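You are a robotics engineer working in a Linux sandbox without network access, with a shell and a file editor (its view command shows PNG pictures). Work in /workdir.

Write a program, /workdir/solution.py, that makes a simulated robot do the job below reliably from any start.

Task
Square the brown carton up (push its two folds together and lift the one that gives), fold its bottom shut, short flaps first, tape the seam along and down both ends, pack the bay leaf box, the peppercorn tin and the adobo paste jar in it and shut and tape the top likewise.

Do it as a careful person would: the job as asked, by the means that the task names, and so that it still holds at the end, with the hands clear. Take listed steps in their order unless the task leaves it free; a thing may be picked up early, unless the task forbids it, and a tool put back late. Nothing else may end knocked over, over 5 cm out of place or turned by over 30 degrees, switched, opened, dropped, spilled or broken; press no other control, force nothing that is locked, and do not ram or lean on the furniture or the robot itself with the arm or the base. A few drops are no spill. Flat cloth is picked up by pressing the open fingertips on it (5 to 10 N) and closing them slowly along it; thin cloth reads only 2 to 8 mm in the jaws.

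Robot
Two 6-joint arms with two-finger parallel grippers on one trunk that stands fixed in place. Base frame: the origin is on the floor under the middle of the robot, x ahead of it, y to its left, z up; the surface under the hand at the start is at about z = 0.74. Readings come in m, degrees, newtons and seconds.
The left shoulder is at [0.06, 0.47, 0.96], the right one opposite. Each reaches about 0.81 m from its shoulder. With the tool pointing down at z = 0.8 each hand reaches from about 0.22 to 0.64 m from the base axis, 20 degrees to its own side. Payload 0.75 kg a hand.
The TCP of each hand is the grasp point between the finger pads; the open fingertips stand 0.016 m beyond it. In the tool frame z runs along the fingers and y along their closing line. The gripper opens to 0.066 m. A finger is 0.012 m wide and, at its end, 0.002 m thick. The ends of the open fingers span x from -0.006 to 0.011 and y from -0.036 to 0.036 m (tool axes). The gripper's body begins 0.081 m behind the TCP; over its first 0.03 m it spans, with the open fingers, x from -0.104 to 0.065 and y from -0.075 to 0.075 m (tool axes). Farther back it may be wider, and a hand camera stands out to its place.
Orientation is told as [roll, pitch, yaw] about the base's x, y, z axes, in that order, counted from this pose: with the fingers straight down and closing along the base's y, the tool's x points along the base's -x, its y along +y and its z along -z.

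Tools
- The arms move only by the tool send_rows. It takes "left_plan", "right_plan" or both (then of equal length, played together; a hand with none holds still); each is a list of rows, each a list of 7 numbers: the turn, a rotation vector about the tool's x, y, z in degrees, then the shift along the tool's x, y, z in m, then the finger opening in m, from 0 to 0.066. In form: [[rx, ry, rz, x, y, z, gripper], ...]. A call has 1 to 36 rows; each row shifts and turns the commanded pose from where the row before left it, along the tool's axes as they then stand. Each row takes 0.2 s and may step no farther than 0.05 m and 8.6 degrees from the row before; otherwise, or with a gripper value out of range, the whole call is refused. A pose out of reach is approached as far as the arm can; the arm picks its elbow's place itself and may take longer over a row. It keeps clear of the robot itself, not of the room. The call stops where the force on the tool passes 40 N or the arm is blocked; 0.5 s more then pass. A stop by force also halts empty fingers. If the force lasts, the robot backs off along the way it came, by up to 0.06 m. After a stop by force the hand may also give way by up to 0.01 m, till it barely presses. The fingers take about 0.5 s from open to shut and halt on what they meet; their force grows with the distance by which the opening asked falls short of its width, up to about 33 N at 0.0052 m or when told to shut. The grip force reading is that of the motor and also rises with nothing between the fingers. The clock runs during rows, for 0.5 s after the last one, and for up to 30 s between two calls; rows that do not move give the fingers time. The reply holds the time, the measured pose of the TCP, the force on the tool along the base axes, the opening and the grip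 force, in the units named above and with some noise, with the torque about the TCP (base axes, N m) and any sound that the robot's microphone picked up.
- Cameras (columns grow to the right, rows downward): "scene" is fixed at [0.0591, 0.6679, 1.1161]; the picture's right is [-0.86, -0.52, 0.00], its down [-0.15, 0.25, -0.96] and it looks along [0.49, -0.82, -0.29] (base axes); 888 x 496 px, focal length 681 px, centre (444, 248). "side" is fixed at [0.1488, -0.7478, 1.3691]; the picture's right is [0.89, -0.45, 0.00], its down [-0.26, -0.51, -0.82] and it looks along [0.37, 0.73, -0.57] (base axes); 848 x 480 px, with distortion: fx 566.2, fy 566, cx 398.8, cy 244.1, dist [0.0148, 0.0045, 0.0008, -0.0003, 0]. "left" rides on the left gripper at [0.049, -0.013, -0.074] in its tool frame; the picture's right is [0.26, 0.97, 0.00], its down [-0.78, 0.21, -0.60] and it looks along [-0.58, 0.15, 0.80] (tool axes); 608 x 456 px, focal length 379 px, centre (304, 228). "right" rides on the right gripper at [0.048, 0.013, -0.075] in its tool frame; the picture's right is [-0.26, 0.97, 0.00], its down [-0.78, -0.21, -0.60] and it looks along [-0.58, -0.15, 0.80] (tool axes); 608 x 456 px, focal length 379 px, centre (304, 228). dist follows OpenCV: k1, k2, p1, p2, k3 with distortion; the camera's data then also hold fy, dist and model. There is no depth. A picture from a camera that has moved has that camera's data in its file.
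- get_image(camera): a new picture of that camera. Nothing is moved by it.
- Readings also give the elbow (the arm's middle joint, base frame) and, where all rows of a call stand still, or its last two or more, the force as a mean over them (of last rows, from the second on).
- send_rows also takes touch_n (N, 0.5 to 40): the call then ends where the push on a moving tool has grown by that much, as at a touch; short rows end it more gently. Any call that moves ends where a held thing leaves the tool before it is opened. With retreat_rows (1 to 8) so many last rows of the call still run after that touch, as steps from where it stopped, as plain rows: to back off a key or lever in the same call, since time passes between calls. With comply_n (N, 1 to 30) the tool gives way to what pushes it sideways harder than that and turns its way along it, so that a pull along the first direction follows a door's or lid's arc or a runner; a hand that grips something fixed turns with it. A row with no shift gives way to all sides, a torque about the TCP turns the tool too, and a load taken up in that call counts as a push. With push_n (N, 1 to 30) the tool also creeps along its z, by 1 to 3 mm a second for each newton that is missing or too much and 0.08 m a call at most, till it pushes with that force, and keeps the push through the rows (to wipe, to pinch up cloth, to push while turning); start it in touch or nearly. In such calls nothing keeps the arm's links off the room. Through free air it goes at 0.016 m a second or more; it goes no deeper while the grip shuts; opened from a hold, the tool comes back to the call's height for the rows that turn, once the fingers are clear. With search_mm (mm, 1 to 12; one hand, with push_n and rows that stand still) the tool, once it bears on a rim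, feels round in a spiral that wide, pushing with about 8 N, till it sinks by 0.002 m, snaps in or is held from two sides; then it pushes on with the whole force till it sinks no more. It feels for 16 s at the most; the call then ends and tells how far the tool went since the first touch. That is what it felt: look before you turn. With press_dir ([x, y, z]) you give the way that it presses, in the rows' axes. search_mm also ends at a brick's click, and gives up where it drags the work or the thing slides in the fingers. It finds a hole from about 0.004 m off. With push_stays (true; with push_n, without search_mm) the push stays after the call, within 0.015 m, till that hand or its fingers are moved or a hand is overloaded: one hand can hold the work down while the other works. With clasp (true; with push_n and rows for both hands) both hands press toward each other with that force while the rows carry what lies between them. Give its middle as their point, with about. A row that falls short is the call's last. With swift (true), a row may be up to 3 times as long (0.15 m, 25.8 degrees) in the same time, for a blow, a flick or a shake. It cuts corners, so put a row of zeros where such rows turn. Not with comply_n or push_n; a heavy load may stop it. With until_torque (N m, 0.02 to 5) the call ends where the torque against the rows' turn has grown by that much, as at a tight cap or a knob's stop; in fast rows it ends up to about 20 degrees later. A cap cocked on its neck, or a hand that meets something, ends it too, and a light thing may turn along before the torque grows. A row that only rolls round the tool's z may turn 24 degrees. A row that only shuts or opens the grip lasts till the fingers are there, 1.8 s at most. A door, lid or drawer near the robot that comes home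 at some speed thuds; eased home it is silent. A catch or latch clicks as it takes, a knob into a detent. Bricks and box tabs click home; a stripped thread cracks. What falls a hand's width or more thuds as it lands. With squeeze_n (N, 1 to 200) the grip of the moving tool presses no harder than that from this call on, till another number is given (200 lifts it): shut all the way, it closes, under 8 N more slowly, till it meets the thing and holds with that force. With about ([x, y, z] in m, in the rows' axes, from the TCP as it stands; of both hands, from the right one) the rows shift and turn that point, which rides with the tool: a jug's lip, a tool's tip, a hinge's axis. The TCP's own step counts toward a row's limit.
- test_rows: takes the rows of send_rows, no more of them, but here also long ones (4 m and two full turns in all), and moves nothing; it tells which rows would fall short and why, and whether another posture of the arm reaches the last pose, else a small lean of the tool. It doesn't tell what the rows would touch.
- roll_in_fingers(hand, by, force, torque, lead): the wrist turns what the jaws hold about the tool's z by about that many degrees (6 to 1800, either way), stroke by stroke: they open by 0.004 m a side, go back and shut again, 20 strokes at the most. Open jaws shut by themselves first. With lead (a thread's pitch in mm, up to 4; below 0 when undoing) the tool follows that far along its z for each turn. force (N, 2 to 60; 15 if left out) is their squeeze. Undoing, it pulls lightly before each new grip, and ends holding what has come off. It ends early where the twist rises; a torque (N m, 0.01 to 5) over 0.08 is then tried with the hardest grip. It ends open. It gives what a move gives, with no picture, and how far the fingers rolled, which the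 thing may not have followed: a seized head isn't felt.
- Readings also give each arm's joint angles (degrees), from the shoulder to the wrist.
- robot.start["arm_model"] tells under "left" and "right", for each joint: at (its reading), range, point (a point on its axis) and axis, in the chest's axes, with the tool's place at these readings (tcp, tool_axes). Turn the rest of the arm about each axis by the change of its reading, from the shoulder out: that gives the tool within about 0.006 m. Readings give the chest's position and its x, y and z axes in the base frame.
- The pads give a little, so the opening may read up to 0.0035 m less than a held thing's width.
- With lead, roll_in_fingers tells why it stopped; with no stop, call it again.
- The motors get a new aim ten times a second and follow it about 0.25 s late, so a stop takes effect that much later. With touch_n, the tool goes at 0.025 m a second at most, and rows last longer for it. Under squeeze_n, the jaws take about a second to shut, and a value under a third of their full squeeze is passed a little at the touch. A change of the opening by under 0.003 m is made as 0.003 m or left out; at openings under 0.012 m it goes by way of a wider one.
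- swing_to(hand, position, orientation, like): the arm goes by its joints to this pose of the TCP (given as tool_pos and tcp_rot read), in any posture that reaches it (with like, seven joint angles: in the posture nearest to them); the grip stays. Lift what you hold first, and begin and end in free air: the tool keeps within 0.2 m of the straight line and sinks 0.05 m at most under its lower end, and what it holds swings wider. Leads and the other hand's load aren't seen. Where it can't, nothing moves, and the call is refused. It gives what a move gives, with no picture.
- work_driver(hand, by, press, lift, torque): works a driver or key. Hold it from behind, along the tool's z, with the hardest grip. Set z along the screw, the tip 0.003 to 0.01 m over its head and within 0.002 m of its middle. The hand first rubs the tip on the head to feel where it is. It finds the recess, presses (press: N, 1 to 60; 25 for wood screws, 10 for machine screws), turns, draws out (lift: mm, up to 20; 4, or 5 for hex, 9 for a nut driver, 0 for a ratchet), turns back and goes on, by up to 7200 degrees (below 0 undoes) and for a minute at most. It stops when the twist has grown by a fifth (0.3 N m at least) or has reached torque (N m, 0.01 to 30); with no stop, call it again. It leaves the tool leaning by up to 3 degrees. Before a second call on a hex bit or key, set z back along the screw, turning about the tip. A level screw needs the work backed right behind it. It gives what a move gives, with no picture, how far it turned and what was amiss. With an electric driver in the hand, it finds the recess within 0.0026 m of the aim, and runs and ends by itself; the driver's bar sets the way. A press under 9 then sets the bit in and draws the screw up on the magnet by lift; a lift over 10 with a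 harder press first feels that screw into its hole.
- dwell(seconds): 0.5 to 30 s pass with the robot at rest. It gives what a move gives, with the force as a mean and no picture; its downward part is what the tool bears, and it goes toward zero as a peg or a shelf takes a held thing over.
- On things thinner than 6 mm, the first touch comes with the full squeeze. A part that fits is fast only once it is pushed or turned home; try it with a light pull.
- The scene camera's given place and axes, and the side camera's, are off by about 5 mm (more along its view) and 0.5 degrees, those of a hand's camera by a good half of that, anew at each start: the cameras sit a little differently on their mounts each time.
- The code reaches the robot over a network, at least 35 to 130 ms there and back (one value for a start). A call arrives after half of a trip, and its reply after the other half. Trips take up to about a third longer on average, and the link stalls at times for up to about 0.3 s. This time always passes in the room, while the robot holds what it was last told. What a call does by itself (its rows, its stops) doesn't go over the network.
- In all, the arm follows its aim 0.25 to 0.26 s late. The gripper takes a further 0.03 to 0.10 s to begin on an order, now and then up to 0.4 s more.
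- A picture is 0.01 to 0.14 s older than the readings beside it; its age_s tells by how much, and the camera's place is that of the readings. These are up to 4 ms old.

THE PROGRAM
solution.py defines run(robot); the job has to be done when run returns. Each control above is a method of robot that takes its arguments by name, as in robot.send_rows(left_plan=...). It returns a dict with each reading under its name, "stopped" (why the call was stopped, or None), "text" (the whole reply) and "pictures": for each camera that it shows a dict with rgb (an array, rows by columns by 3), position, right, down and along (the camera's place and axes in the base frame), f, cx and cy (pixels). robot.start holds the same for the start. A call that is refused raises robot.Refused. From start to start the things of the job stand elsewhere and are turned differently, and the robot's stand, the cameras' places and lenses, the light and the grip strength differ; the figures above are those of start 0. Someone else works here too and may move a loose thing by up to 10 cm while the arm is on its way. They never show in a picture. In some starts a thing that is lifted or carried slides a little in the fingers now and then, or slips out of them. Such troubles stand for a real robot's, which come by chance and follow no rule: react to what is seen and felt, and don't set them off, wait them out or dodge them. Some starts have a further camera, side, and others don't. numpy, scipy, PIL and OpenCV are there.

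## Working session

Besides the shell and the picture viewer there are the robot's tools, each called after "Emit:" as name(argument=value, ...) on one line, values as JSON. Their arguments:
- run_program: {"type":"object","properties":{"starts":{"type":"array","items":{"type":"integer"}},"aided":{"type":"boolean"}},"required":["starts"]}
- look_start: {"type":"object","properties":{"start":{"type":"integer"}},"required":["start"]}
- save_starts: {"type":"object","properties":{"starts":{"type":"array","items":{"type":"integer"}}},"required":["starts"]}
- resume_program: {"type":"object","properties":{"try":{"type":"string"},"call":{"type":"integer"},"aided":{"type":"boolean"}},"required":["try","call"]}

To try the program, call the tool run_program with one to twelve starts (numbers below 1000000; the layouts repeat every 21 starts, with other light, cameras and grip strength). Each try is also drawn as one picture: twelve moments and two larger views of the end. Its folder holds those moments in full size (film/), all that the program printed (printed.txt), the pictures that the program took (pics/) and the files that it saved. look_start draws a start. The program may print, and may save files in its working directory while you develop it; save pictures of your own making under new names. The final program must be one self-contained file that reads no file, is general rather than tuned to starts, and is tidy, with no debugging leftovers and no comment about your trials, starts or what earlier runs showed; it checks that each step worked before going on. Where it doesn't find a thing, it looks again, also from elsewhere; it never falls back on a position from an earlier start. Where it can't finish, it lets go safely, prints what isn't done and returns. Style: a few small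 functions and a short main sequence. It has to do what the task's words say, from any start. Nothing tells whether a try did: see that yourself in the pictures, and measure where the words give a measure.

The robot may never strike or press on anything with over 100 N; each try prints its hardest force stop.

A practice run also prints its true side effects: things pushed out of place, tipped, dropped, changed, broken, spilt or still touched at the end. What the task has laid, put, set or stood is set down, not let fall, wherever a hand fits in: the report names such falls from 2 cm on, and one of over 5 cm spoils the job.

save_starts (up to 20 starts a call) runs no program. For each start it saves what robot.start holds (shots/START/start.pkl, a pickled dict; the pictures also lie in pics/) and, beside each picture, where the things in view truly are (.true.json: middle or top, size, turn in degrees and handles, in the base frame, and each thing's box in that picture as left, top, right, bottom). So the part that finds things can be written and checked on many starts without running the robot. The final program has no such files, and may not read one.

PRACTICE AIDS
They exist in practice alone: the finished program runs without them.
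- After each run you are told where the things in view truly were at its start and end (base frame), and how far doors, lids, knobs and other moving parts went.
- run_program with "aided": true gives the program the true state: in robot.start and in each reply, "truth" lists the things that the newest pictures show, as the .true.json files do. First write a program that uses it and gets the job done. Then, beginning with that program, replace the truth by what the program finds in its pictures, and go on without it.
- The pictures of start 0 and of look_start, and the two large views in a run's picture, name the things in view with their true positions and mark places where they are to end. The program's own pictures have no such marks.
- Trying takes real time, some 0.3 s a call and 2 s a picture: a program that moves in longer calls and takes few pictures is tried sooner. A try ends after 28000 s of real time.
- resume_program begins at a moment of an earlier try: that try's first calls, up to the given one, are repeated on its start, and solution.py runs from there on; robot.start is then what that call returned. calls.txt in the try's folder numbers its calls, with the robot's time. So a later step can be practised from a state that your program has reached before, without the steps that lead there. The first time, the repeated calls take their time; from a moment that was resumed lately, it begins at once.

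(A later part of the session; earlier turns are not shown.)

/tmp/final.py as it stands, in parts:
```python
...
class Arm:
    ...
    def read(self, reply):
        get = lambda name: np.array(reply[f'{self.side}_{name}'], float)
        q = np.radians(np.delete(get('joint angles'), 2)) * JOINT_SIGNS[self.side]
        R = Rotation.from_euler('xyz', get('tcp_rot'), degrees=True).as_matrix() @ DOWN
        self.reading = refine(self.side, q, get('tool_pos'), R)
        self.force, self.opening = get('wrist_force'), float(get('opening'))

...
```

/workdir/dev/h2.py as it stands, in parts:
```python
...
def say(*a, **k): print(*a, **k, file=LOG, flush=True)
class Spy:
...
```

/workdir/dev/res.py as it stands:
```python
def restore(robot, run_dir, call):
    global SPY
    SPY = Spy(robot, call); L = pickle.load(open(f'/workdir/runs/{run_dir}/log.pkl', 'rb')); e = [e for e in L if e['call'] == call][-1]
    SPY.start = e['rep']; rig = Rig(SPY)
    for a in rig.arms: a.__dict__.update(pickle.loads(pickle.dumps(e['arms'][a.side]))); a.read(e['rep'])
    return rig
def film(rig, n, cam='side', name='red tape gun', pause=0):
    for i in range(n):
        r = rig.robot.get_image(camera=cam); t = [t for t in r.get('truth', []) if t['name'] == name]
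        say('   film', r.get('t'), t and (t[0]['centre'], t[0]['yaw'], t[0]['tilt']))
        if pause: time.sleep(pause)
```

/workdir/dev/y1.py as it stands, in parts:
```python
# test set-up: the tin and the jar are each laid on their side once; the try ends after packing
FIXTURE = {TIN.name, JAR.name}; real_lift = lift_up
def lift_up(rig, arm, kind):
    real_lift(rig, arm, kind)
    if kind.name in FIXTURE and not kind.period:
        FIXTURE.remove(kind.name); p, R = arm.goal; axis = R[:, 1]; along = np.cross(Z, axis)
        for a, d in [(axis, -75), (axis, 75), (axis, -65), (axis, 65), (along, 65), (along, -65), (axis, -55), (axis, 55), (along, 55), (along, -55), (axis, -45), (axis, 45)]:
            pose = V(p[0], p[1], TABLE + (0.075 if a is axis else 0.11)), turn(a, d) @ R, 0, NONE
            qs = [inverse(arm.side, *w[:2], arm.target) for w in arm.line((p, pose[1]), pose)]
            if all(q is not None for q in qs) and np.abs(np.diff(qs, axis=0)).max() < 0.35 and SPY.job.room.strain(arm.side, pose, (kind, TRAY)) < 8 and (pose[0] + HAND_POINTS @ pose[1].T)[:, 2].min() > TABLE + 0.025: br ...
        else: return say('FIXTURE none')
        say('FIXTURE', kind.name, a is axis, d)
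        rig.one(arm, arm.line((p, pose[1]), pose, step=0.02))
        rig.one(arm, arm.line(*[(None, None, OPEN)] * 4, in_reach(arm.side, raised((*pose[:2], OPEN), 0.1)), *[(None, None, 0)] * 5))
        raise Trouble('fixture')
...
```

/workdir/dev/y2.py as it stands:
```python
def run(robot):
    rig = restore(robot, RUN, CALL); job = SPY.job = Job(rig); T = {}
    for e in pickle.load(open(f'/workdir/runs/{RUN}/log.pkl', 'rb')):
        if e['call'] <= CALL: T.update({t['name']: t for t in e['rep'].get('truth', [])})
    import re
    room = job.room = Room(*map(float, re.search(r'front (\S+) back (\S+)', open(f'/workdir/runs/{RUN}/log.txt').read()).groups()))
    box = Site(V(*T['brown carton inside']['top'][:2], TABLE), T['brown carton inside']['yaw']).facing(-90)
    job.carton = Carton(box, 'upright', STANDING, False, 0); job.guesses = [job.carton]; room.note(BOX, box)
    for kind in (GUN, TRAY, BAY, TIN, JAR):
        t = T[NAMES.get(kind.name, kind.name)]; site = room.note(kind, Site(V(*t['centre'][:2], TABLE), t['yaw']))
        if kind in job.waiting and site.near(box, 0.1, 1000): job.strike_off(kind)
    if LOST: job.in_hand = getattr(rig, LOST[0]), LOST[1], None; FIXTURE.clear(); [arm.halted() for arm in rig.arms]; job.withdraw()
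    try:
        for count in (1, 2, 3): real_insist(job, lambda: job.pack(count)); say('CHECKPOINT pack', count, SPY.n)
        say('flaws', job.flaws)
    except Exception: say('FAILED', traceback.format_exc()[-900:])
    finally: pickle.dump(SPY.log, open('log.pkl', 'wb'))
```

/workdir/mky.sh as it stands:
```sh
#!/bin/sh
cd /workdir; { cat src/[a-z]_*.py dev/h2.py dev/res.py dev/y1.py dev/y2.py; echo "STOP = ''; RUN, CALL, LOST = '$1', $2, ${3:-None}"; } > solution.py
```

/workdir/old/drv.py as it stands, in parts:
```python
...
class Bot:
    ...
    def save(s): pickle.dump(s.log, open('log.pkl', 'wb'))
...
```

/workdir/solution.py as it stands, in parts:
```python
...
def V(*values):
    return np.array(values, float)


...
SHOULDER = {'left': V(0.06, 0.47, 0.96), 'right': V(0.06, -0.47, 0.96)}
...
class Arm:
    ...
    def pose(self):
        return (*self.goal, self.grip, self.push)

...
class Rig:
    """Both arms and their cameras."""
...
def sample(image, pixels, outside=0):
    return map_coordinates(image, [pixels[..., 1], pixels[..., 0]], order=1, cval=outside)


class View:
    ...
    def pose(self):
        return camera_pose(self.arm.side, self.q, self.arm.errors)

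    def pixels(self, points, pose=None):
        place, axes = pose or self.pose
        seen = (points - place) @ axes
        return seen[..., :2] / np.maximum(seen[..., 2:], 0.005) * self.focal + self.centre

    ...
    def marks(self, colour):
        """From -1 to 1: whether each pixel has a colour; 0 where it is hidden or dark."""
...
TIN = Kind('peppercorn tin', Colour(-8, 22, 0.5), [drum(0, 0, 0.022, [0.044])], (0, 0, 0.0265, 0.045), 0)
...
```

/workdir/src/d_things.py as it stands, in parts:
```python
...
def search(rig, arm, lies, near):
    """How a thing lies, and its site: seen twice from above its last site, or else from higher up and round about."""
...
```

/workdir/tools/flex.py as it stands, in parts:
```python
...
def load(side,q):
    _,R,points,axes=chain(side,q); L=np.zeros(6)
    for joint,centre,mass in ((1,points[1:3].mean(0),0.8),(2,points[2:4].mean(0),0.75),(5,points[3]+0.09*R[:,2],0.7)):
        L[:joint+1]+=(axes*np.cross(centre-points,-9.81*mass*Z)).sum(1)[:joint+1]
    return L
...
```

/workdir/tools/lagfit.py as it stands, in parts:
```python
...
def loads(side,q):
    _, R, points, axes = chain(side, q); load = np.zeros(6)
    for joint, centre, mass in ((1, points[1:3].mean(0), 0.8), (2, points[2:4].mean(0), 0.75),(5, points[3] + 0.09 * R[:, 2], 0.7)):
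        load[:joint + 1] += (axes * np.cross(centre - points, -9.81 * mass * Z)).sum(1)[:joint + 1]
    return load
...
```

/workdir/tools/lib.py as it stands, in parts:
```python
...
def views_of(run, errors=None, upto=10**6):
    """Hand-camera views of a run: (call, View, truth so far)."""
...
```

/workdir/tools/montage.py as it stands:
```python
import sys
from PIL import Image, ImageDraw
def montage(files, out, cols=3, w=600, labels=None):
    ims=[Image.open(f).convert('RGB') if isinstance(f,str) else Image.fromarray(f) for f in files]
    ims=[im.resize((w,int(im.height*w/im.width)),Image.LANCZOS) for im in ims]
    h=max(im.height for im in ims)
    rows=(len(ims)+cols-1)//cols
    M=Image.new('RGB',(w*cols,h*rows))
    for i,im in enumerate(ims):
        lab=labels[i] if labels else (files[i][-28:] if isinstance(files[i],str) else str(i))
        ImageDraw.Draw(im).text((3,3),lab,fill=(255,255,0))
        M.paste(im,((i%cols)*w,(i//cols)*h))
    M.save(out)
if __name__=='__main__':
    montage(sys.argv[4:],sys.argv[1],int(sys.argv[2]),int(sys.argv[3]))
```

Emit:
resume_program(try="082_start455", call=474, aided=true)

```text
start 455: the program ran to its end; ended at 1000 s after 61 calls; force stops 0; side effects: none; picture: runs/100_start455/film.png
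truly, at the start (base frame, m): brown carton middle [0.414, -0.201, 0.742], turned -69.0 degrees; bay leaf box middle [0.304, 0.048, 0.762], turned 105.0 degrees; brown carton inside top [0.372, -0.217, 0.818], turned -69.0 degrees; peppercorn tin middle [0.382, 0.063, 0.764], turned 101.0 degrees; adobo paste jar middle [0.461, 0.078, 0.764], turned 101.0 degrees; pink tray middle [0.382, 0.063, 0.747], turned 101.0 degrees; brown carton back bottom flap middle [0.385, -0.373, 0.751], turned to 0.0 degrees (shut 90.0, open 0.0); brown carton back wall middle [0.468, -0.341, 0.751], turned to 178.0 degrees (shut 90.0, open 0.0); brown carton back top flap middle [0.551, -0.309, 0.751], turned to 0.0 degrees (shut 90.0, open 0.0); red tape gun middle [0.408, -0.549, 0.769], turned 16.0 degrees; brown carton front bottom flap middle [0.331, -0.233, 0.742], turned to 0.0 degrees (shut 90.0, open 0.0); brown carton left wall middle [0.401, -0.168, 0.748], turned to 2.0 degrees (shut 90.0, open 0.0); brown carton left bottom flap middle [0.322, -0.199, 0.748], turned to 0.0 degrees (shut 90.0, open 0.0); brown carton left top flap middle [0.48, -0.138, 0.748], turned to 0.0 degrees (shut 90.0, open 0.0); brown carton front top flap middle [0.497, -0.169, 0.742], turned to 0.0 degrees (shut 90.0, open 0.0); leaflet middle [0.723, -0.139, 0.873], turned -83.0 degrees
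truly, at the end (base frame, m): brown carton middle [0.403, -0.238, 0.792], turned 92.0 degrees; bay leaf box middle [0.507, -0.185, 0.765], turned 3.0 degrees; brown carton inside top [0.48, -0.235, 0.748], turned 92.0 degrees; peppercorn tin middle [0.53, -0.277, 0.768], turned 44.0 degrees; adobo paste jar middle [0.45, -0.255, 0.77], turned -80.0 degrees; brown carton left top flap middle [0.484, -0.346, 0.877], turned to 0.0 degrees (shut 90.0, open 0.0); brown carton right top flap middle [0.475, -0.123, 0.877], turned to -0.0 degrees (shut 90.0, open 0.0); brown carton front top flap middle [0.404, -0.238, 0.881], turned to 1.5 degrees (shut 90.0, open 0.0); brown carton back top flap middle [0.557, -0.231, 0.881], turned to -0.2 degrees (shut 90.0, open 0.0); brown carton left wall middle [0.484, -0.346, 0.792], turned to 89.6 degrees (shut 90.0, open 0.0); brown carton right wall middle [0.476, -0.123, 0.792], turned to 89.6 degrees (shut 90.0, open 0.0); brown carton left bottom flap middle [0.482, -0.308, 0.746], turned to 89.9 degrees (shut 90.0, open 0.0); brown carton back wall middle [0.556, -0.231, 0.792], turned to 90.4 degrees (shut 90.0, open 0.0); pink tray middle [0.382, 0.063, 0.747], turned 101.0 degrees; brown carton front bottom flap middle [0.441, -0.237, 0.742], turned to 90.2 degrees (shut 90.0, open 0.0); brown carton right bottom flap middle [0.477, -0.161, 0.746], turned to 89.9 degrees (shut 90.0, open 0.0)
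truly, parts that move: brown carton back bottom flap turns from 90 (shut) to 0 (open) degrees: 0 at the start, 0 to 90.2 on the way, 90.2 at the end; brown carton back wall turns from 90 (shut) to 0 (open) degrees: 178 at the start, 90.4 to 178 on the way, 90.4 at the end; brown carton back top flap turns from 90 (shut) to 0 (open) degrees: 0 at the start, -0.2 to 0 on the way, -0.2 at the end; brown carton front bottom flap turns from 90 (shut) to 0 (open) degrees: 0 at the start, 0 to 90.2 on the way, 90.2 at the end; brown carton left wall turns from 90 (shut) to 0 (open) degrees: 2 at the start, 2 to 89.6 on the way, 89.6 at the end; brown carton left bottom flap turns from 90 (shut) to 0 (open) degrees: 0 at the start, 0 to 89.9 on the way, 89.9 at the end; brown carton left top flap turns from 90 (shut) to 0 (open) degrees: 0 at the start, 0 to 0 on the way, 0 at the end; brown carton front top flap turns from 90 (shut) to 0 (open) degrees: 0 at the start, 0 to 1.5 on the way, 1.5 at the end
```

```bash
cd /workdir && cp old/final_v2.py solution.py; grep -v "saw \|found\|miss" runs/100_start455/log.txt | cut -c1-60,125-200 | tail -14; grep "CHECKPOINT stand" runs/096_*/log.txt | cut -c6-
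```

```text
    MOVED adobo paste jar [0.403, 0.078, 0.77] [0.465, 0.043
CHECKPOINT pack 1 489
CHECKPOINT pack 2 489
    route adobo paste jar 1.0 Grasp(side='right', azimuth=57
TROUBLE the adobo paste jar has moved @ ['<lambda>', 'pack',
    route adobo paste jar 1.0 Grasp(side='right', azimuth=57
[519] gripped t=969 l:e-3/-0/-1 F3/0/-0 o66 r:e1/0/1 F2/3/0 /771 149/89 in hand -1/2/3 
[521] lifted t=973 l:e-3/-0/-1 F2/-1/0 o66 r:e0/-3/-5 F3/4/-39/964 149/89 in hand -1/-0/3 
      kept adobo paste jar 13773 0.61
[527] in t=984 l:e-3/-0/-1 F4/-1/2 o66 r:e0/-0/-1 F-5/-3/0 o6/797 -89/93 in hand 9/-4/-3 
[528] floor t=986 l:e-3/-0/-1 F3/0/1 o66 r:e2/3/11 F-8/-4/19272/791 -88/93 in hand 9/-4/-3 
[530] packed t=992 l:e-3/-0/-1 F2/-1/1 o66 r:e-1/-1/-0 F0/0//-255/770 -80/89 in hand 43/13/205 
CHECKPOINT pack 3 535
flaws []
096_start518/log.txt:CHECKPOINT stand 407 t=752
096_start522/log.txt:CHECKPOINT stand 367 t=683
096_start523/log.txt:CHECKPOINT stand 373 t=678
096_start524/log.txt:CHECKPOINT stand 357 t=650
096_start525/log.txt:CHECKPOINT stand 392 t=717
096_start527/log.txt:CHECKPOINT stand 377 t=671
096_start528/log.txt:CHECKPOINT stand 337 t=663
096_start532/log.txt:CHECKPOINT stand 363 t=661
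096_start533/log.txt:CHECKPOINT stand 388 t=692
096_start538/log.txt:CHECKPOINT stand 423 t=771
096_start540/log.txt:CHECKPOINT stand 361 t=660
096_start551/log.txt:CHECKPOINT stand 387 t=704
```

```bash
cd /workdir && python3 - <<'E'
p='dev/y2.py'; s=open(p).read()
s=s.replace('''def run(robot):
''','''def run(robot):
    global RUN, CALL
    if not RUN:
        import glob, re
        best = []
        for d in glob.glob('/workdir/runs/096_*'):
            c = int(re.search(r'CHECKPOINT stand (\\d+)', open(d + '/log.txt').read())[1]); e = [e for e in pickle.load(open(d + '/log.pkl', 'rb')) if e['call'] == c][-1]
            best.append((abs(e['rep']['t'] - robot.start['t']), d.split('/')[-1], c))
        _, RUN, CALL = min(best); say('RESUMED', min(best))
''')
open(p,'w').write(s)
E
./mky.sh "" 0
```

```text
(no output)
```

Emit:
resume_program(try="096_start522", call=367, aided=true)

```text
start 522: the program crashed; ended at 683 s after 0 calls; force stops 0; side effects: none; picture: runs/101_start522/film.png
truly, at the start (base frame, m): brown carton middle [0.445, -0.097, 0.742], turned -80.0 degrees; bay leaf box middle [0.356, 0.173, 0.762], turned 80.0 degrees; brown carton inside top [0.401, -0.105, 0.818], turned -80.0 degrees; peppercorn tin middle [0.433, 0.153, 0.764], turned 76.0 degrees; adobo paste jar middle [0.511, 0.134, 0.764], turned 76.0 degrees; brown carton back bottom flap middle [0.384, -0.26, 0.751], turned to 0.0 degrees (shut 90.0, open 0.0); brown carton front bottom flap middle [0.357, -0.113, 0.742], turned to 0.0 degrees (shut 90.0, open 0.0); brown carton left bottom flap middle [0.355, -0.078, 0.748], turned to 0.0 degrees (shut 90.0, open 0.0); brown carton back wall middle [0.472, -0.245, 0.751], turned to 178.0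 degrees (shut 90.0, open 0.0); brown carton left wall middle [0.438, -0.063, 0.748], turned to 2.0 degrees (shut 90.0, open 0.0); brown carton back top flap middle [0.559, -0.229, 0.751], turned to 0.0 degrees (shut 90.0, open 0.0); brown carton front top flap middle [0.532, -0.081, 0.742], turned to 0.0 degrees (shut 90.0, open 0.0); brown carton left top flap middle [0.522, -0.047, 0.748], turned to 0.0 degrees (shut 90.0, open 0.0); pink tray middle [0.433, 0.153, 0.747], turned 76.0 degrees; brown carton right top flap middle [0.561, -0.264, 0.744], turned to -0.0 degrees (shut 90.0, open 0.0); leaflet middle [0.726, -0.106, 0.873], turned -91.0 degrees
truly, at the end (base frame, m): brown carton middle [0.35, -0.191, 0.792], turned 82.0 degrees; bay leaf box middle [0.356, 0.173, 0.762], turned 80.0 degrees; brown carton inside top [0.426, -0.201, 0.748], turned 82.0 degrees; peppercorn tin middle [0.433, 0.153, 0.764], turned 76.0 degrees; adobo paste jar middle [0.511, 0.134, 0.764], turned 76.0 degrees; brown carton left top flap middle [0.411, -0.312, 0.877], turned to 0.0 degrees (shut 90.0, open 0.0); brown carton right top flap middle [0.44, -0.09, 0.877], turned to -0.0 degrees (shut 90.0, open 0.0); brown carton front top flap middle [0.35, -0.191, 0.881], turned to 0.8 degrees (shut 90.0, open 0.0); brown carton back top flap middle [0.502, -0.21, 0.881], turned to 0.8 degrees (shut 90.0, open 0.0); brown carton left wall middle [0.411, -0.312, 0.792], turned to 89.5 degrees (shut 90.0, open 0.0); brown carton right wall middle [0.441, -0.09, 0.792], turned to 89.5 degrees (shut 90.0, open 0.0); brown carton back wall middle [0.502, -0.21, 0.792], turned to 90.5 degrees (shut 90.0, open 0.0); brown carton left bottom flap middle [0.416, -0.274, 0.746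], turned to 89.9 degrees (shut 90.0, open 0.0); brown carton right bottom flap middle [0.436, -0.128, 0.746], turned to 89.9 degrees (shut 90.0, open 0.0); brown carton front bottom flap middle [0.387, -0.196, 0.742], turned to 90.2 degrees (shut 90.0, open 0.0); pink tray middle [0.433, 0.153, 0.747], turned 76.0 degrees
truly, parts that move: brown carton back bottom flap turns from 90 (shut) to 0 (open) degrees: 0 at the start, -0.1 to 90.3 on the way, 90.2 at the end; brown carton front bottom flap turns from 90 (shut) to 0 (open) degrees: 0 at the start, 0 to 90.3 on the way, 90.2 at the end; brown carton left bottom flap turns from 90 (shut) to 0 (open) degrees: 0 at the start, 0 to 119.9 on the way, 89.9 at the end; brown carton back wall turns from 90 (shut) to 0 (open) degrees: 178 at the start, 45 to 178 on the way, 90.5 at the end; brown carton left wall turns from 90 (shut) to 0 (open) degrees: 2 at the start, 2 to 135 on the way, 89.5 at the end; brown carton back top flap turns from 90 (shut) to 0 (open) degrees: 0 at the start, -0.2 to 7.1 on the way, 0.8 at the end; brown carton front top flap turns from 90 (shut) to 0 (open) degrees: 0 at the start, -2.5 to 1.3 on the way, 0.8 at the end; brown carton left top flap turns from 90 (shut) to 0 (open) degrees: 0 at the start, 0 to 0 on the way, 0 at the end
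Traceback (most recent call last):
  File "solution.py", line 2403, in run
    best.append((abs(e['rep']['t'] - robot.start['t']), d.split('/')[-1], c))
                     ~~~~~~~~^^^^^
KeyError: 't'
```

Emit:
resume_program(try="096_start524", call=357, aided=true)

```text
start 524: the program crashed; ended at 650 s after 0 calls; force stops 0; side effects: none; picture: runs/102_start524/film.png
truly, at the start (base frame, m): brown carton middle [0.453, -0.116, 0.742], turned -71.0 degrees; bay leaf box middle [0.645, 0.181, 0.762], turned -82.0 degrees; brown carton inside top [0.411, -0.131, 0.818], turned -71.0 degrees; peppercorn tin middle [0.566, 0.176, 0.764], turned -86.0 degrees; adobo paste jar middle [0.486, 0.17, 0.764], turned -86.0 degrees; brown carton left bottom flap middle [0.361, -0.111, 0.748], turned to 0.0 degrees (shut 90.0, open 0.0); brown carton front bottom flap middle [0.369, -0.145, 0.742], turned to 0.0 degrees (shut 90.0, open 0.0); brown carton left wall middle [0.442, -0.083, 0.748], turned to 2.0 degrees (shut 90.0, open 0.0); brown carton back bottom flap middle [0.417, -0.287, 0.751], turned to 0.0 degrees (shut 90.0, open 0.0); pink tray middle [0.566, 0.176, 0.747], turned -86.0 degrees; brown carton back wall middle [0.501, -0.258, 0.751], turned to 178.0 degrees (shut 90.0, open 0.0); brown carton right bottom flap middle [0.432, -0.319, 0.744], turned to -0.0 degrees (shut 90.0, open 0.0); brown carton left top flap middle [0.522, -0.056, 0.748], turned to 0.0 degrees (shut 90.0, open 0.0); brown carton front top flap middle [0.537, -0.088, 0.742], turned to 0.0 degrees (shut 90.0, open 0.0); brown carton right wall middle [0.513, -0.292, 0.744], turned to 2.0 degrees (shut 90.0, open 0.0); brown carton back top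 flap middle [0.585, -0.23, 0.751], turned to 0.0 degrees (shut 90.0, open 0.0)
truly, at the end (base frame, m): brown carton middle [0.337, -0.169, 0.792], turned 82.0 degrees; bay leaf box middle [0.645, 0.181, 0.762], turned -82.0 degrees; brown carton inside top [0.413, -0.18, 0.748], turned 82.0 degrees; peppercorn tin middle [0.566, 0.176, 0.764], turned -86.0 degrees; adobo paste jar middle [0.486, 0.17, 0.764], turned -86.0 degrees; brown carton left top flap middle [0.399, -0.29, 0.877], turned to 0.0 degrees (shut 90.0, open 0.0); brown carton right top flap middle [0.428, -0.068, 0.877], turned to -0.0 degrees (shut 90.0, open 0.0); brown carton front top flap middle [0.337, -0.17, 0.881], turned to 0.7 degrees (shut 90.0, open 0.0); brown carton back top flap middle [0.489, -0.189, 0.881], turned to 0.9 degrees (shut 90.0, open 0.0); brown carton left wall middle [0.399, -0.29, 0.792], turned to 89.8 degrees (shut 90.0, open 0.0); brown carton right wall middle [0.428, -0.068, 0.792], turned to 89.8 degrees (shut 90.0, open 0.0); brown carton back wall middle [0.489, -0.189, 0.792], turned to 90.2 degrees (shut 90.0, open 0.0); brown carton left bottom flap middle [0.403, -0.252, 0.746], turned to 89.9 degrees (shut 90.0, open 0.0); brown carton right bottom flap middle [0.423, -0.106, 0.746], turned to 89.9 degrees (shut 90.0, open 0.0); brown carton front bottom flap middle [0.375, -0.174, 0.742], turned to 90.2 degrees (shut 90.0, open 0.0); brown carton back bottom flap middle [0.451, -0.184, 0.742], turned to 90.2 degrees (shut 90.0, open 0.0)
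truly, parts that move: brown carton left bottom flap turns from 90 (shut) to 0 (open) degrees: 0 at the start, 0 to 120.2 on the way, 89.9 at the end; brown carton front bottom flap turns from 90 (shut) to 0 (open) degrees: 0 at the start, -0.4 to 90.3 on the way, 90.2 at the end; brown carton left wall turns from 90 (shut) to 0 (open) degrees: 2 at the start, 2 to 135 on the way, 89.8 at the end; brown carton back bottom flap turns from 90 (shut) to 0 (open) degrees: 0 at the start, -0.6 to 90.3 on the way, 90.2 at the end; brown carton back wall turns from 90 (shut) to 0 (open) degrees: 178 at the start, 45 to 178 on the way, 90.2 at the end; brown carton right bottom flap turns from 90 (shut) to 0 (open) degrees: -0 at the start, -0 to 113.6 on the way, 89.9 at the end; brown carton left top flap turns from 90 (shut) to 0 (open) degrees: 0 at the start, 0 to 0 on the way, 0 at the end; brown carton front top flap turns from 90 (shut) to 0 (open) degrees: 0 at the start, -2 to 2 on the way, 0.7 at the end
Traceback (most recent call last):
  File "solution.py", line 2403, in run
    best.append((abs(e['rep']['t'] - robot.start['t']), d.split('/')[-1], c))
                     ~~~~~~~~^^^^^
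KeyError: 't'
```

Emit:
resume_program(try="096_start528", call=337, aided=true)

```text
start 528: the program crashed; ended at 663 s after 0 calls; force stops 0; side effects: none; picture: runs/103_start528/film.png
truly, at the start (base frame, m): brown carton middle [0.424, -0.28, 0.742], turned -86.0 degrees; bay leaf box middle [0.567, 0.053, 0.762], turned -121.0 degrees; brown carton inside top [0.38, -0.282, 0.818], turned -86.0 degrees; peppercorn tin middle [0.501, 0.098, 0.764], turned -125.0 degrees; adobo paste jar middle [0.435, 0.144, 0.764], turned -125.0 degrees; brown carton left wall middle [0.422, -0.245, 0.748], turned to 2.0 degrees (shut 90.0, open 0.0); brown carton front top flap middle [0.513, -0.274, 0.742], turned to 0.0 degrees (shut 90.0, open 0.0); brown carton left top flap middle [0.507, -0.239, 0.748], turned to 0.0 degrees (shut 90.0, open 0.0); brown carton back wall middle [0.433, -0.429, 0.751], turned to 178.0 degrees (shut 90.0, open 0.0); brown carton back top flap middle [0.522, -0.424, 0.751], turned to 0.0 degrees (shut 90.0, open 0.0); brown carton left bottom flap middle [0.337, -0.25, 0.748], turned to 0.0 degrees (shut 90.0, open 0.0); brown carton front bottom flap middle [0.336, -0.285, 0.742], turned to 0.0 degrees (shut 90.0, open 0.0); brown carton back bottom flap middle [0.345, -0.435, 0.751], turned to 0.0 degrees (shut 90.0, open 0.0); brown carton right wall middle [0.436, -0.465, 0.744], turned to 2.0 degrees (shut 90.0, open 0.0); pink tray middle [0.501, 0.098, 0.747], turned -125.0 degrees; brown carton right top flap middle [0.52, -0.459, 0.744], turned to -0.0 degrees (shut 90.0, open 0.0)
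truly, at the end (base frame, m): brown carton middle [0.34, -0.191, 0.792], turned 82.0 degrees; bay leaf box middle [0.569, 0.057, 0.762], turned -120.0 degrees; brown carton inside top [0.416, -0.201, 0.748], turned 82.0 degrees; peppercorn tin middle [0.503, 0.101, 0.764], turned -124.0 degrees; adobo paste jar middle [0.436, 0.146, 0.764], turned -124.0 degrees; brown carton left top flap middle [0.402, -0.311, 0.877], turned to 1.5 degrees (shut 90.0, open 0.0); brown carton right top flap middle [0.431, -0.09, 0.877], turned to -0.0 degrees (shut 90.0, open 0.0); brown carton front top flap middle [0.341, -0.191, 0.881], turned to 0.4 degrees (shut 90.0, open 0.0); brown carton back top flap middle [0.492, -0.21, 0.881], turned to 0.7 degrees (shut 90.0, open 0.0); brown carton left wall middle [0.402, -0.312, 0.792], turned to 89.5 degrees (shut 90.0, open 0.0); brown carton right wall middle [0.432, -0.09, 0.792], turned to 89.5 degrees (shut 90.0, open 0.0); brown carton back wall middle [0.493, -0.21, 0.792], turned to 90.5 degrees (shut 90.0, open 0.0); brown carton left bottom flap middle [0.406, -0.274, 0.746], turned to 89.9 degrees (shut 90.0, open 0.0); brown carton right bottom flap middle [0.427, -0.128, 0.746], turned to 89.9 degrees (shut 90.0, open 0.0); brown carton front bottom flap middle [0.378, -0.196, 0.742], turned to 90.2 degrees (shut 90.0, open 0.0); brown carton back bottom flap middle [0.455, -0.205, 0.742], turned to 90.2 degrees (shut 90.0, open 0.0)
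truly, parts that move: brown carton left wall turns from 90 (shut) to 0 (open) degrees: 2 at the start, 2 to 135 on the way, 89.5 at the end; brown carton front top flap turns from 90 (shut) to 0 (open) degrees: 0 at the start, -2.7 to 1.5 on the way, 0.4 at the end; brown carton left top flap turns from 90 (shut) to 0 (open) degrees: 0 at the start, 0 to 3.5 on the way, 1.5 at the end; brown carton back wall turns from 90 (shut) to 0 (open) degrees: 178 at the start, 45 to 178 on the way, 90.5 at the end; brown carton back top flap turns from 90 (shut) to 0 (open) degrees: 0 at the start, -0.8 to 6.9 on the way, 0.7 at the end; brown carton left bottom flap turns from 90 (shut) to 0 (open) degrees: 0 at the start, 0 to 122.7 on the way, 89.9 at the end; brown carton front bottom flap turns from 90 (shut) to 0 (open) degrees: 0 at the start, 0 to 90.7 on the way, 90.2 at the end; brown carton back bottom flap turns from 90 (shut) to 0 (open) degrees: 0 at the start, -0.1 to 90.3 on the way, 90.2 at the end
Traceback (most recent call last):
  File "solution.py", line 2403, in run
    best.append((abs(e['rep']['t'] - robot.start['t']), d.split('/')[-1], c))
                     ~~~~~~~~^^^^^
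KeyError: 't'
```

```bash
cd /workdir && cp old/final_v2.py solution.py; for d in runs/10[123]_*; do echo == $d; grep "RESUMED\|FIXTURE\|TROUBLE\|FAILED\|CHECKPOINT\|flaws\|packed" $d/log.txt | sed 's/l:e.*|//; s/@.*pack_one/@/' | cut -c1-130; done
```

```text
== runs/101_start522
== runs/102_start524
== runs/103_start528
```

```bash
cd /workdir && python3 - <<'E'
p='dev/y2.py'; s=open(p).read()
s=s.replace('''e = [e for e in pickle.load(open(d + '/log.pkl', 'rb')) if e['call'] == c][-1]
            best.append((abs(e['rep']['t'] - robot.start['t']), d.split('/')[-1], c))''','''e = [e for e in pickle.load(open(d + '/log.pkl', 'rb')) if e['call'] <= c and 'left_tool_pos' in e['rep']][-1]
            best.append((abs(e['rep']['t'] + 0.7 - now['t']) / 100 + sum(np.linalg.norm(V(*e['rep'][h + '_tool_pos']) - now[h + '_tool_pos']) for h in SHOULDER), d.split('/')[-1], c))''')
s=s.replace("        best = []\n","        best = []; now = robot.dwell(seconds=0.5)\n")
open(p,'w').write(s)
open('dev/res2.py','w').write('''def restore(robot, run_dir, call):
    global SPY
    L = [e for e in pickle.load(open(f'/workdir/runs/{run_dir}/log.pkl', 'rb')) if e['call'] <= call]
    rep = [e for e in L if 'left_tool_pos' in e['rep']][-1]['rep']
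    SPY = Spy.__new__(Spy); SPY.__dict__.update(robot=robot, start=rep, Refused=robot.Refused, n=call, log=[], truth={}, rig=None, rep=rep)
    for e in L: SPY.truth.update({t['name'].replace('brown carton ', ''): dict(t, call=e['call']) for t in e['rep'].get('truth', [])})
    rig = Rig(SPY)
    for a in rig.arms: a.__dict__.update(pickle.loads(pickle.dumps(L[-1]['arms'][a.side]))); a.read(rep)
    return rig
''')
E
sed -i 's#dev/res.py#dev/res2.py#' mky.sh && ./mky.sh "" 0 && mkdir -p /tmp/off && cp solution.py /tmp/off/s.py && cd /tmp/off && python3 - <<'E'
import pickle,runpy
for run,c in (('096_start522',367),('096_start524',357),('096_start528',337)):
    L=[e for e in pickle.load(open(f'/workdir/runs/{run}/log.pkl','rb')) if e['call']<=c and 'left_tool_pos' in e['rep']]
    class R:
        class Refused(Exception): pass
        start={}
        def dwell(s,**k): return dict(L[-1]['rep'],t=L[-1]['rep']['t']+0.7)
        def send_rows(s,**k): raise KeyError('reached the first move')
    runpy.run_path('s.py')['run'](R()); t=open('log.txt').read().split('\n'); print(t[0],t[1][:90],t[-3:])
E
```

```text
RESUMED (np.float64(0.0), '096_start522', 367)     route bay leaf box 3.9 Grasp(side='left', azimuth=80.0, tilt=5, along=np.float64(0.0), ["KeyError: 'reached the first move'", '', '']
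RESUMED (np.float64(0.0), '096_start524', 357)     route bay leaf box 5.4 Grasp(side='left', azimuth=-82.0, tilt=40, along=np.float64(-0. ["KeyError: 'reached the first move'", '', '']
RESUMED (np.float64(0.0), '096_start528', 337)     route bay leaf box 10.4 Grasp(side='left', azimuth=-120.0, tilt=30, along=np.float64(0 ["KeyError: 'reached the first move'", '', '']
```

Emit:
resume_program(try="096_start528", call=337, aided=true)

```text
start 528: the program ran to its end; ended at 1105 s after 260 calls; force stops 0; side effects: none; picture: runs/104_start528/film.png
truly, at the start (base frame, m): brown carton middle [0.424, -0.28, 0.742], turned -86.0 degrees; bay leaf box middle [0.567, 0.053, 0.762], turned -121.0 degrees; brown carton inside top [0.38, -0.282, 0.818], turned -86.0 degrees; peppercorn tin middle [0.501, 0.098, 0.764], turned -125.0 degrees; adobo paste jar middle [0.435, 0.144, 0.764], turned -125.0 degrees; brown carton left wall middle [0.422, -0.245, 0.748], turned to 2.0 degrees (shut 90.0, open 0.0); brown carton front top flap middle [0.513, -0.274, 0.742], turned to 0.0 degrees (shut 90.0, open 0.0); brown carton left top flap middle [0.507, -0.239, 0.748], turned to 0.0 degrees (shut 90.0, open 0.0); brown carton back wall middle [0.433, -0.429, 0.751], turned to 178.0 degrees (shut 90.0, open 0.0); brown carton back top flap middle [0.522, -0.424, 0.751], turned to 0.0 degrees (shut 90.0, open 0.0); brown carton left bottom flap middle [0.337, -0.25, 0.748], turned to 0.0 degrees (shut 90.0, open 0.0); brown carton front bottom flap middle [0.336, -0.285, 0.742], turned to 0.0 degrees (shut 90.0, open 0.0); brown carton back bottom flap middle [0.345, -0.435, 0.751], turned to 0.0 degrees (shut 90.0, open 0.0); brown carton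 right wall middle [0.436, -0.465, 0.744], turned to 2.0 degrees (shut 90.0, open 0.0); pink tray middle [0.501, 0.098, 0.747], turned -125.0 degrees; brown carton right top flap middle [0.52, -0.459, 0.744], turned to -0.0 degrees (shut 90.0, open 0.0)
truly, at the end (base frame, m): brown carton middle [0.342, -0.191, 0.792], turned 83.0 degrees; bay leaf box middle [0.454, -0.159, 0.765], turned 173.0 degrees; brown carton inside top [0.419, -0.201, 0.748], turned 83.0 degrees; peppercorn tin middle [0.462, -0.246, 0.768], turned -156.0 degrees; adobo paste jar middle [0.373, -0.236, 0.774], turned 83.0 degrees; brown carton left top flap middle [0.404, -0.31, 0.877], turned to 1.5 degrees (shut 90.0, open 0.0); brown carton right top flap middle [0.433, -0.089, 0.877], turned to -0.0 degrees (shut 90.0, open 0.0); brown carton front top flap middle [0.343, -0.191, 0.881], turned to 0.4 degrees (shut 90.0, open 0.0); brown carton back top flap middle [0.495, -0.21, 0.881], turned to -0.0 degrees (shut 90.0, open 0.0); brown carton left wall middle [0.404, -0.311, 0.792], turned to 89.5 degrees (shut 90.0, open 0.0); brown carton right wall middle [0.433, -0.089, 0.792], turned to 89.5 degrees (shut 90.0, open 0.0); brown carton back wall middle [0.495, -0.21, 0.792], turned to 90.5 degrees (shut 90.0, open 0.0); brown carton left bottom flap middle [0.409, -0.273, 0.746], turned to 89.9 degrees (shut 90.0, open 0.0); brown carton right bottom flap middle [0.429, -0.127, 0.746], turned to 89.9 degrees (shut 90.0, open 0.0); brown carton front bottom flap middle [0.38, -0.196, 0.742], turned to 90.2 degrees (shut 90.0, open 0.0); brown carton back bottom flap middle [0.457, -0.205, 0.742], turned to 90.2 degrees (shut 90.0, open 0.0)
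truly, parts that move: brown carton left wall turns from 90 (shut) to 0 (open) degrees: 2 at the start, 2 to 89.5 on the way, 89.5 at the end; brown carton front top flap turns from 90 (shut) to 0 (open) degrees: 0 at the start, 0 to 0.4 on the way, 0.4 at the end; brown carton left top flap turns from 90 (shut) to 0 (open) degrees: 0 at the start, 0 to 1.5 on the way, 1.5 at the end; brown carton back wall turns from 90 (shut) to 0 (open) degrees: 178 at the start, 90.5 to 178 on the way, 90.5 at the end; brown carton back top flap turns from 90 (shut) to 0 (open) degrees: 0 at the start, -0.1 to 0.9 on the way, -0 at the end; brown carton left bottom flap turns from 90 (shut) to 0 (open) degrees: 0 at the start, 0 to 89.9 on the way, 89.9 at the end; brown carton front bottom flap turns from 90 (shut) to 0 (open) degrees: 0 at the start, 0 to 90.2 on the way, 90.2 at the end; brown carton back bottom flap turns from 90 (shut) to 0 (open) degrees: 0 at the start, 0 to 90.2 on the way, 90.2 at the end
```

```bash
cd /workdir; for d in runs/104_*; do echo == $d; grep "RESUMED\|FIXTURE\|TROUBLE\|FAILED\|CHECKPOINT\|flaws\|packed" $d/log.txt | sed 's/l:e.*|//; s/@.*pack_one/@/' | cut -c1-130; done
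```

```text
== runs/104_start528
RESUMED (np.float64(0.007822922358083406), '096_start528', 337)
FIXTURE peppercorn tin False 55
TROUBLE fixture @', 'lift_up']
[428] packed t=818  461/-246/768 -156/0 in hand 77/-39/206 
CHECKPOINT pack 1 433
FIXTURE adobo paste jar True -65
TROUBLE fixture @', 'lift_up']
[513] packed t=968  372/-237/774 83/89 in hand 21/42/207 
CHECKPOINT pack 2 518
[591] packed t=1094  454/-159/765 173/0 in hand 92/46/195 
CHECKPOINT pack 3 596
flaws []
```

```bash
cd /workdir && sed -i 's/\[(axis, -75), (axis, 75), (axis, -65), (axis, 65), (along, 65), (along, -65),/[(axis, -75), (axis, 75), (axis, -65), (axis, 65), (axis, -58), (along, 85), (along, -85), (along, 75), (along, -75), (along, 65), (along, -65),/; s/FIXTURE = {TIN.name, JAR.name}/FIXTURE = [TIN.name, JAR.name, TIN.name, TIN.name]/' dev/y1.py && ./mky.sh "" 0 && python3 -c "import ast;ast.parse(open('solution.py').read())"; grep "saw \(adobo\|pepper\)" runs/104_start528/log.txt | grep "tilt 89" | awk '{$1="";print}' | cut -c1-120 | head -24
```

```text
 adobo paste jar [0.465 0.245] -180.0 err [34 92] share 0.25 views 2 h 0.045 px -48 tilt 89
 adobo paste jar [0.46 0.246] -180.0 err [29 93] share 0.15 views 1 h 0.045 px -62 tilt 89
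 adobo paste jar [0.465 0.245] -180.0 err [34 92] share 0.30 views 1 h 0.045 px -38 tilt 89
 adobo paste jar [0.432 0.155] -41.1 err [1 2] 89.9 share 0.84 views 2 h 0.04 px 7237 tilt 89
 adobo paste jar [0.433 0.156] -41.2 err [2 3] 89.8 share 0.84 views 1 h 0.04 px 3509 tilt 89
 adobo paste jar [0.431 0.155] -40.5 err [0 2] -89.5 share 0.90 views 1 h 0.04 px 3773 tilt 89
 adobo paste jar [0.431 0.156] -41.1 err [0 3] 89.9 share 0.73 views 2 h 0.04 px 6262 tilt 89
 adobo paste jar [0.433 0.156] -41.7 err [2 3] 89.3 share 0.71 views 1 h 0.04 px 3010 tilt 89
 adobo paste jar [0.431 0.157] -41.5 err [0 4] 89.5 share 0.84 views 1 h 0.04 px 3255 tilt 89
 adobo paste jar [0.429 0.159] -41.8 err [-2 6] 89.2 share 0.41 views 1 h 0.04 px 19536 tilt 89
 adobo paste jar [0.428 0.161] -40.8 err [-3 8] -89.8 share 0.35 views 1 h 0.04 px 24543 tilt 89
 adobo paste jar [0.335 0.064] -140.3 err [ 4 -4] -86.3 share 0.56 views 2 h 0.04 px 2636 tilt 89
 adobo paste jar [0.338 0.063] -149.2 err [ 7 -5] 84.8 share 0.66 views 1 h 0.04 px 1139 tilt 89
 adobo paste jar [0.335 0.057] -104.8 err [ 4 -11] -50.8 share 0.30 views 1 h 0.04 px 1524 tilt 89
 adobo paste jar [0.332 0.064] -143.9 err [ 1 -4] -89.9 share 0.63 views 1 h 0.04 px 19089 tilt 89
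 adobo paste jar [0.324 0.057] -144.5 err [ -7 -11] 89.5 share 0.20 views 1 h 0.04 px 29330 tilt 89
```

Emit:
resume_program(try="096_start522", call=367, aided=true)

```text
start 522: the program ran to its end; ended at 1384 s after 396 calls; force stops 0; side effects: none; picture: runs/105_start522/film.png
truly, at the start (base frame, m): brown carton middle [0.445, -0.097, 0.742], turned -80.0 degrees; bay leaf box middle [0.356, 0.173, 0.762], turned 80.0 degrees; brown carton inside top [0.401, -0.105, 0.818], turned -80.0 degrees; peppercorn tin middle [0.433, 0.153, 0.764], turned 76.0 degrees; adobo paste jar middle [0.511, 0.134, 0.764], turned 76.0 degrees; brown carton back bottom flap middle [0.384, -0.26, 0.751], turned to 0.0 degrees (shut 90.0, open 0.0); brown carton front bottom flap middle [0.357, -0.113, 0.742], turned to 0.0 degrees (shut 90.0, open 0.0); brown carton left bottom flap middle [0.355, -0.078, 0.748], turned to 0.0 degrees (shut 90.0, open 0.0); brown carton back wall middle [0.472, -0.245, 0.751], turned to 178.0 degrees (shut 90.0, open 0.0); brown carton left wall middle [0.438, -0.063, 0.748], turned to 2.0 degrees (shut 90.0, open 0.0); brown carton back top flap middle [0.559, -0.229, 0.751], turned to 0.0 degrees (shut 90.0, open 0.0); brown carton front top flap middle [0.532, -0.081, 0.742], turned to 0.0 degrees (shut 90.0, open 0.0); brown carton left top flap middle [0.522, -0.047, 0.748], turned to 0.0 degrees (shut 90.0, open 0.0); pink tray middle [0.433, 0.153, 0.747], turned 76.0 degrees; brown carton right top flap middle [0.561, -0.264, 0.744], turned to -0.0 degrees (shut 90.0, open 0.0); leaflet middle [0.726, -0.106, 0.873], turned -91.0 degrees
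truly, at the end (base frame, m): brown carton middle [0.359, -0.2, 0.792], turned 86.0 degrees; bay leaf box middle [0.468, -0.159, 0.765], turned -3.0 degrees; brown carton inside top [0.436, -0.205, 0.748], turned 86.0 degrees; peppercorn tin middle [0.482, -0.246, 0.768], turned -50.0 degrees; adobo paste jar middle [0.388, -0.242, 0.774], turned -92.0 degrees; brown carton left top flap middle [0.429, -0.316, 0.877], turned to 0.0 degrees (shut 90.0, open 0.0); brown carton right top flap middle [0.443, -0.093, 0.877], turned to -0.0 degrees (shut 90.0, open 0.0); brown carton front top flap middle [0.359, -0.2, 0.881], turned to 0.1 degrees (shut 90.0, open 0.0); brown carton back top flap middle [0.513, -0.209, 0.881], turned to -0.5 degrees (shut 90.0, open 0.0); brown carton left wall middle [0.429, -0.316, 0.792], turned to 89.5 degrees (shut 90.0, open 0.0); brown carton right wall middle [0.444, -0.093, 0.792], turned to 89.5 degrees (shut 90.0, open 0.0); brown carton back wall middle [0.513, -0.209, 0.792], turned to 90.5 degrees (shut 90.0, open 0.0); brown carton left bottom flap middle [0.431, -0.278, 0.746], turned to 89.9 degrees (shut 90.0, open 0.0); brown carton right bottom flap middle [0.441, -0.131, 0.746], turned to 89.9 degrees (shut 90.0, open 0.0); brown carton front bottom flap middle [0.397, -0.203, 0.742], turned to 90.2 degrees (shut 90.0, open 0.0); brown carton back bottom flap middle [0.475, -0.207, 0.742], turned to 90.2 degrees (shut 90.0, open 0.0)
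truly, parts that move: brown carton back bottom flap turns from 90 (shut) to 0 (open) degrees: 0 at the start, 0 to 90.2 on the way, 90.2 at the end; brown carton front bottom flap turns from 90 (shut) to 0 (open) degrees: 0 at the start, 0 to 90.2 on the way, 90.2 at the end; brown carton left bottom flap turns from 90 (shut) to 0 (open) degrees: 0 at the start, 0 to 89.9 on the way, 89.9 at the end; brown carton back wall turns from 90 (shut) to 0 (open) degrees: 178 at the start, 90.5 to 178 on the way, 90.5 at the end; brown carton left wall turns from 90 (shut) to 0 (open) degrees: 2 at the start, 2 to 89.5 on the way, 89.5 at the end; brown carton back top flap turns from 90 (shut) to 0 (open) degrees: 0 at the start, -0.5 to 1.7 on the way, -0.5 at the end; brown carton front top flap turns from 90 (shut) to 0 (open) degrees: 0 at the start, 0 to 0.8 on the way, 0.1 at the end; brown carton left top flap turns from 90 (shut) to 0 (open) degrees: 0 at the start, 0 to 0 on the way, 0 at the end
```

```bash
cd /workdir; for d in runs/105_*; do echo == $d; grep "RESUMED\|FIXTURE\|TROUBLE\|FAILED\|CHECKPOINT\|flaws\|packed" $d/log.txt | sed 's/l:e.*|//; s/@.*pack_one/@/' | cut -c1-130; done; grep "saw pepper" runs/105_*/log.txt | grep "tilt \(8\|9\)" | awk '{$1="";$2="";print}' | cut -c1-120 | head -24
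```

```text
== runs/105_start522
RESUMED (np.float64(0.01183239003586179), '096_start522', 367)
[416] packed t=768  463/-156/765 -7/0 in hand 84/47/198 
CHECKPOINT pack 1 421
FIXTURE peppercorn tin True -65
TROUBLE fixture @', 'lift_up']
TROUBLE the peppercorn tin has moved @', 'close_on', 'hover_over']
TROUBLE the peppercorn tin could not be brought to the carton @']
TROUBLE the peppercorn tin has moved @', 'close_on', 'hover_over']
TROUBLE the peppercorn tin has moved @', 'close_on', 'hover_over']
TROUBLE the peppercorn tin has moved @', 'close_on', 'hover_over']
TROUBLE the peppercorn tin has moved @', 'close_on', 'hover_over']
[665] packed t=1210  482/-246/768 -50/180 in hand 59/-41/208 
CHECKPOINT pack 2 670
FIXTURE adobo paste jar True -65
TROUBLE fixture @', 'lift_up']
[757] packed t=1376  388/-242/774 -92/89 in hand 19/41/210 
CHECKPOINT pack 3 762
flaws []
```

```bash
cd /workdir && awk '/FIXTURE pepper/,/CHECKPOINT pack 2/' runs/105_*/log.txt | grep "route\|TROUBLE\|gripped\|views 2" | sed 's/l:e.*|//; s/@.*//; s/saw peppercorn tin//; s/Grasp.*tilt/tilt/' | grep -v "saw carton" | cut -c1-105 | head -32; cat > /tmp/l.py <<'E'
exec(open('/workdir/tools/lib.py').read())
from PIL import Image, ImageDraw
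tiles=[]; n=0
for c,v,T in views_of('105_start522'):
    t=T.get('peppercorn tin')
    if t and t['tilt']>150 and len(tiles)<12:
        px=v.pixels(V(*t['centre']))
        if not(30<px[0]<580 and 30<px[1]<420 and sample(v.hidden,px[None])[0]==0): continue
        r=0.055*v.focal/np.linalg.norm(v.pose[0]-t['centre']); a=np.clip(v.rgb,0,255).astype(np.uint8); b=a.copy(); b[v.marks(TIN.colour)>0.5]=(0,255,255)
        for x in (a,b): tiles.append(Image.fromarray(x).crop((px[0]-r,px[1]-r,px[0]+r,px[1]+r)).resize((200,200),Image.LANCZOS))
im=Image.new('RGB',(1200,400))
for i,a in enumerate(tiles): im.paste(a,(i//2*200,i%2*200))
im.save('/tmp/m2.png')
E
python3 /tmp/l.py; cp old/final_v2.py solution.py
```

```text
TROUBLE fixture 
       [0.395 0.175] -180.0 err [-5 -6]   share 0.37 views 2 h 0.045 px 1238 tilt 180
       [0.399 0.179] -43.7 err [-1 -2] -64.7  share 0.32 views 2 h 0.04 px 1578 tilt 180
    route peppercorn tin 3.2 tilt=5, along=np.float64(0.0), lean=0, veer=0))
       [0.395 0.182] -21.7 err [-5  1] -42.7  share 0.37 views 2 h 0.04 px 5560 tilt 180
    route peppercorn tin 3.1 tilt=5, along=np.float64(0.0), lean=0, veer=0))
       [0.397 0.182] -17.7 err [-3  1] -38.7  share 0.38 views 2 h 0.04 px 5519 tilt 180
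TROUBLE the peppercorn tin has moved 
    route peppercorn tin 3.1 tilt=5, along=np.float64(0.0), lean=0, veer=0))
       [0.396 0.182] -30.8 err [-4  1] -51.8  share 0.38 views 2 h 0.04 px 5471 tilt 180
    route peppercorn tin 3.1 tilt=5, along=np.float64(0.0), lean=0, veer=0))
       [0.396 0.182] -40.8 err [-4  1] -61.8  share 0.33 views 2 h 0.04 px 5603 tilt 180
       [0.396 0.18 ] -81.9 err [-4 -1] 77.1  share 0.47 views 2 h 0.04 px 4188 tilt 180
    route peppercorn tin 3.1 tilt=5, along=np.float64(0.0), lean=0, veer=0))
       [0.396 0.181] -14.1 err [-4  0] -35.1  share 0.34 views 2 h 0.04 px 5390 tilt 180
       [0.396 0.181] -82.2 err [-4  0] 76.8  share 0.44 views 2 h 0.04 px 4001 tilt 180
[494] gripped t=892  399/181/764 21/180 in hand -2/3/6 
    route peppercorn tin 0.0 tilt=27, along=0.0, lean=0, veer=0) None
       [0.336 0.047] 7.5 err [1 1] 9.5  share 0.41 views 2 h 0.04 px 754 tilt 180
    route peppercorn tin 3.1 tilt=5, along=np.float64(0.0), lean=0, veer=0))
       [0.331 0.049] -44.5 err [-4  3] -42.5  share 0.37 views 2 h 0.04 px 3668 tilt 180
    route peppercorn tin 3.1 tilt=5, along=np.float64(0.0), lean=0, veer=0))
       [0.333 0.046] -33.9 err [-2  0] -31.9  share 0.40 views 2 h 0.04 px 4001 tilt 180
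TROUBLE the peppercorn tin could not be brought to the carton 
    route peppercorn tin 3.1 tilt=5, along=np.float64(0.0), lean=0, veer=0))
       [0.333 0.047] -41.5 err [-2  1] -39.5  share 0.39 views 2 h 0.04 px 3691 tilt 180
TROUBLE the peppercorn tin has moved 
    route peppercorn tin 3.1 tilt=5, along=np.float64(0.0), lean=0, veer=0))
       [0.333 0.046] -35.7 err [-2  0] -33.7  share 0.39 views 2 h 0.04 px 3510 tilt 180
[545] gripped t=994  335/45/761 178/180 in hand -1/1/10 
    route peppercorn tin 0.0 tilt=27, along=0.0, lean=0, veer=0) None
       [0.334 0.051] -149.0 err [1 0] -84.0  share 0.42 views 2 h 0.04 px 998 tilt 180
```

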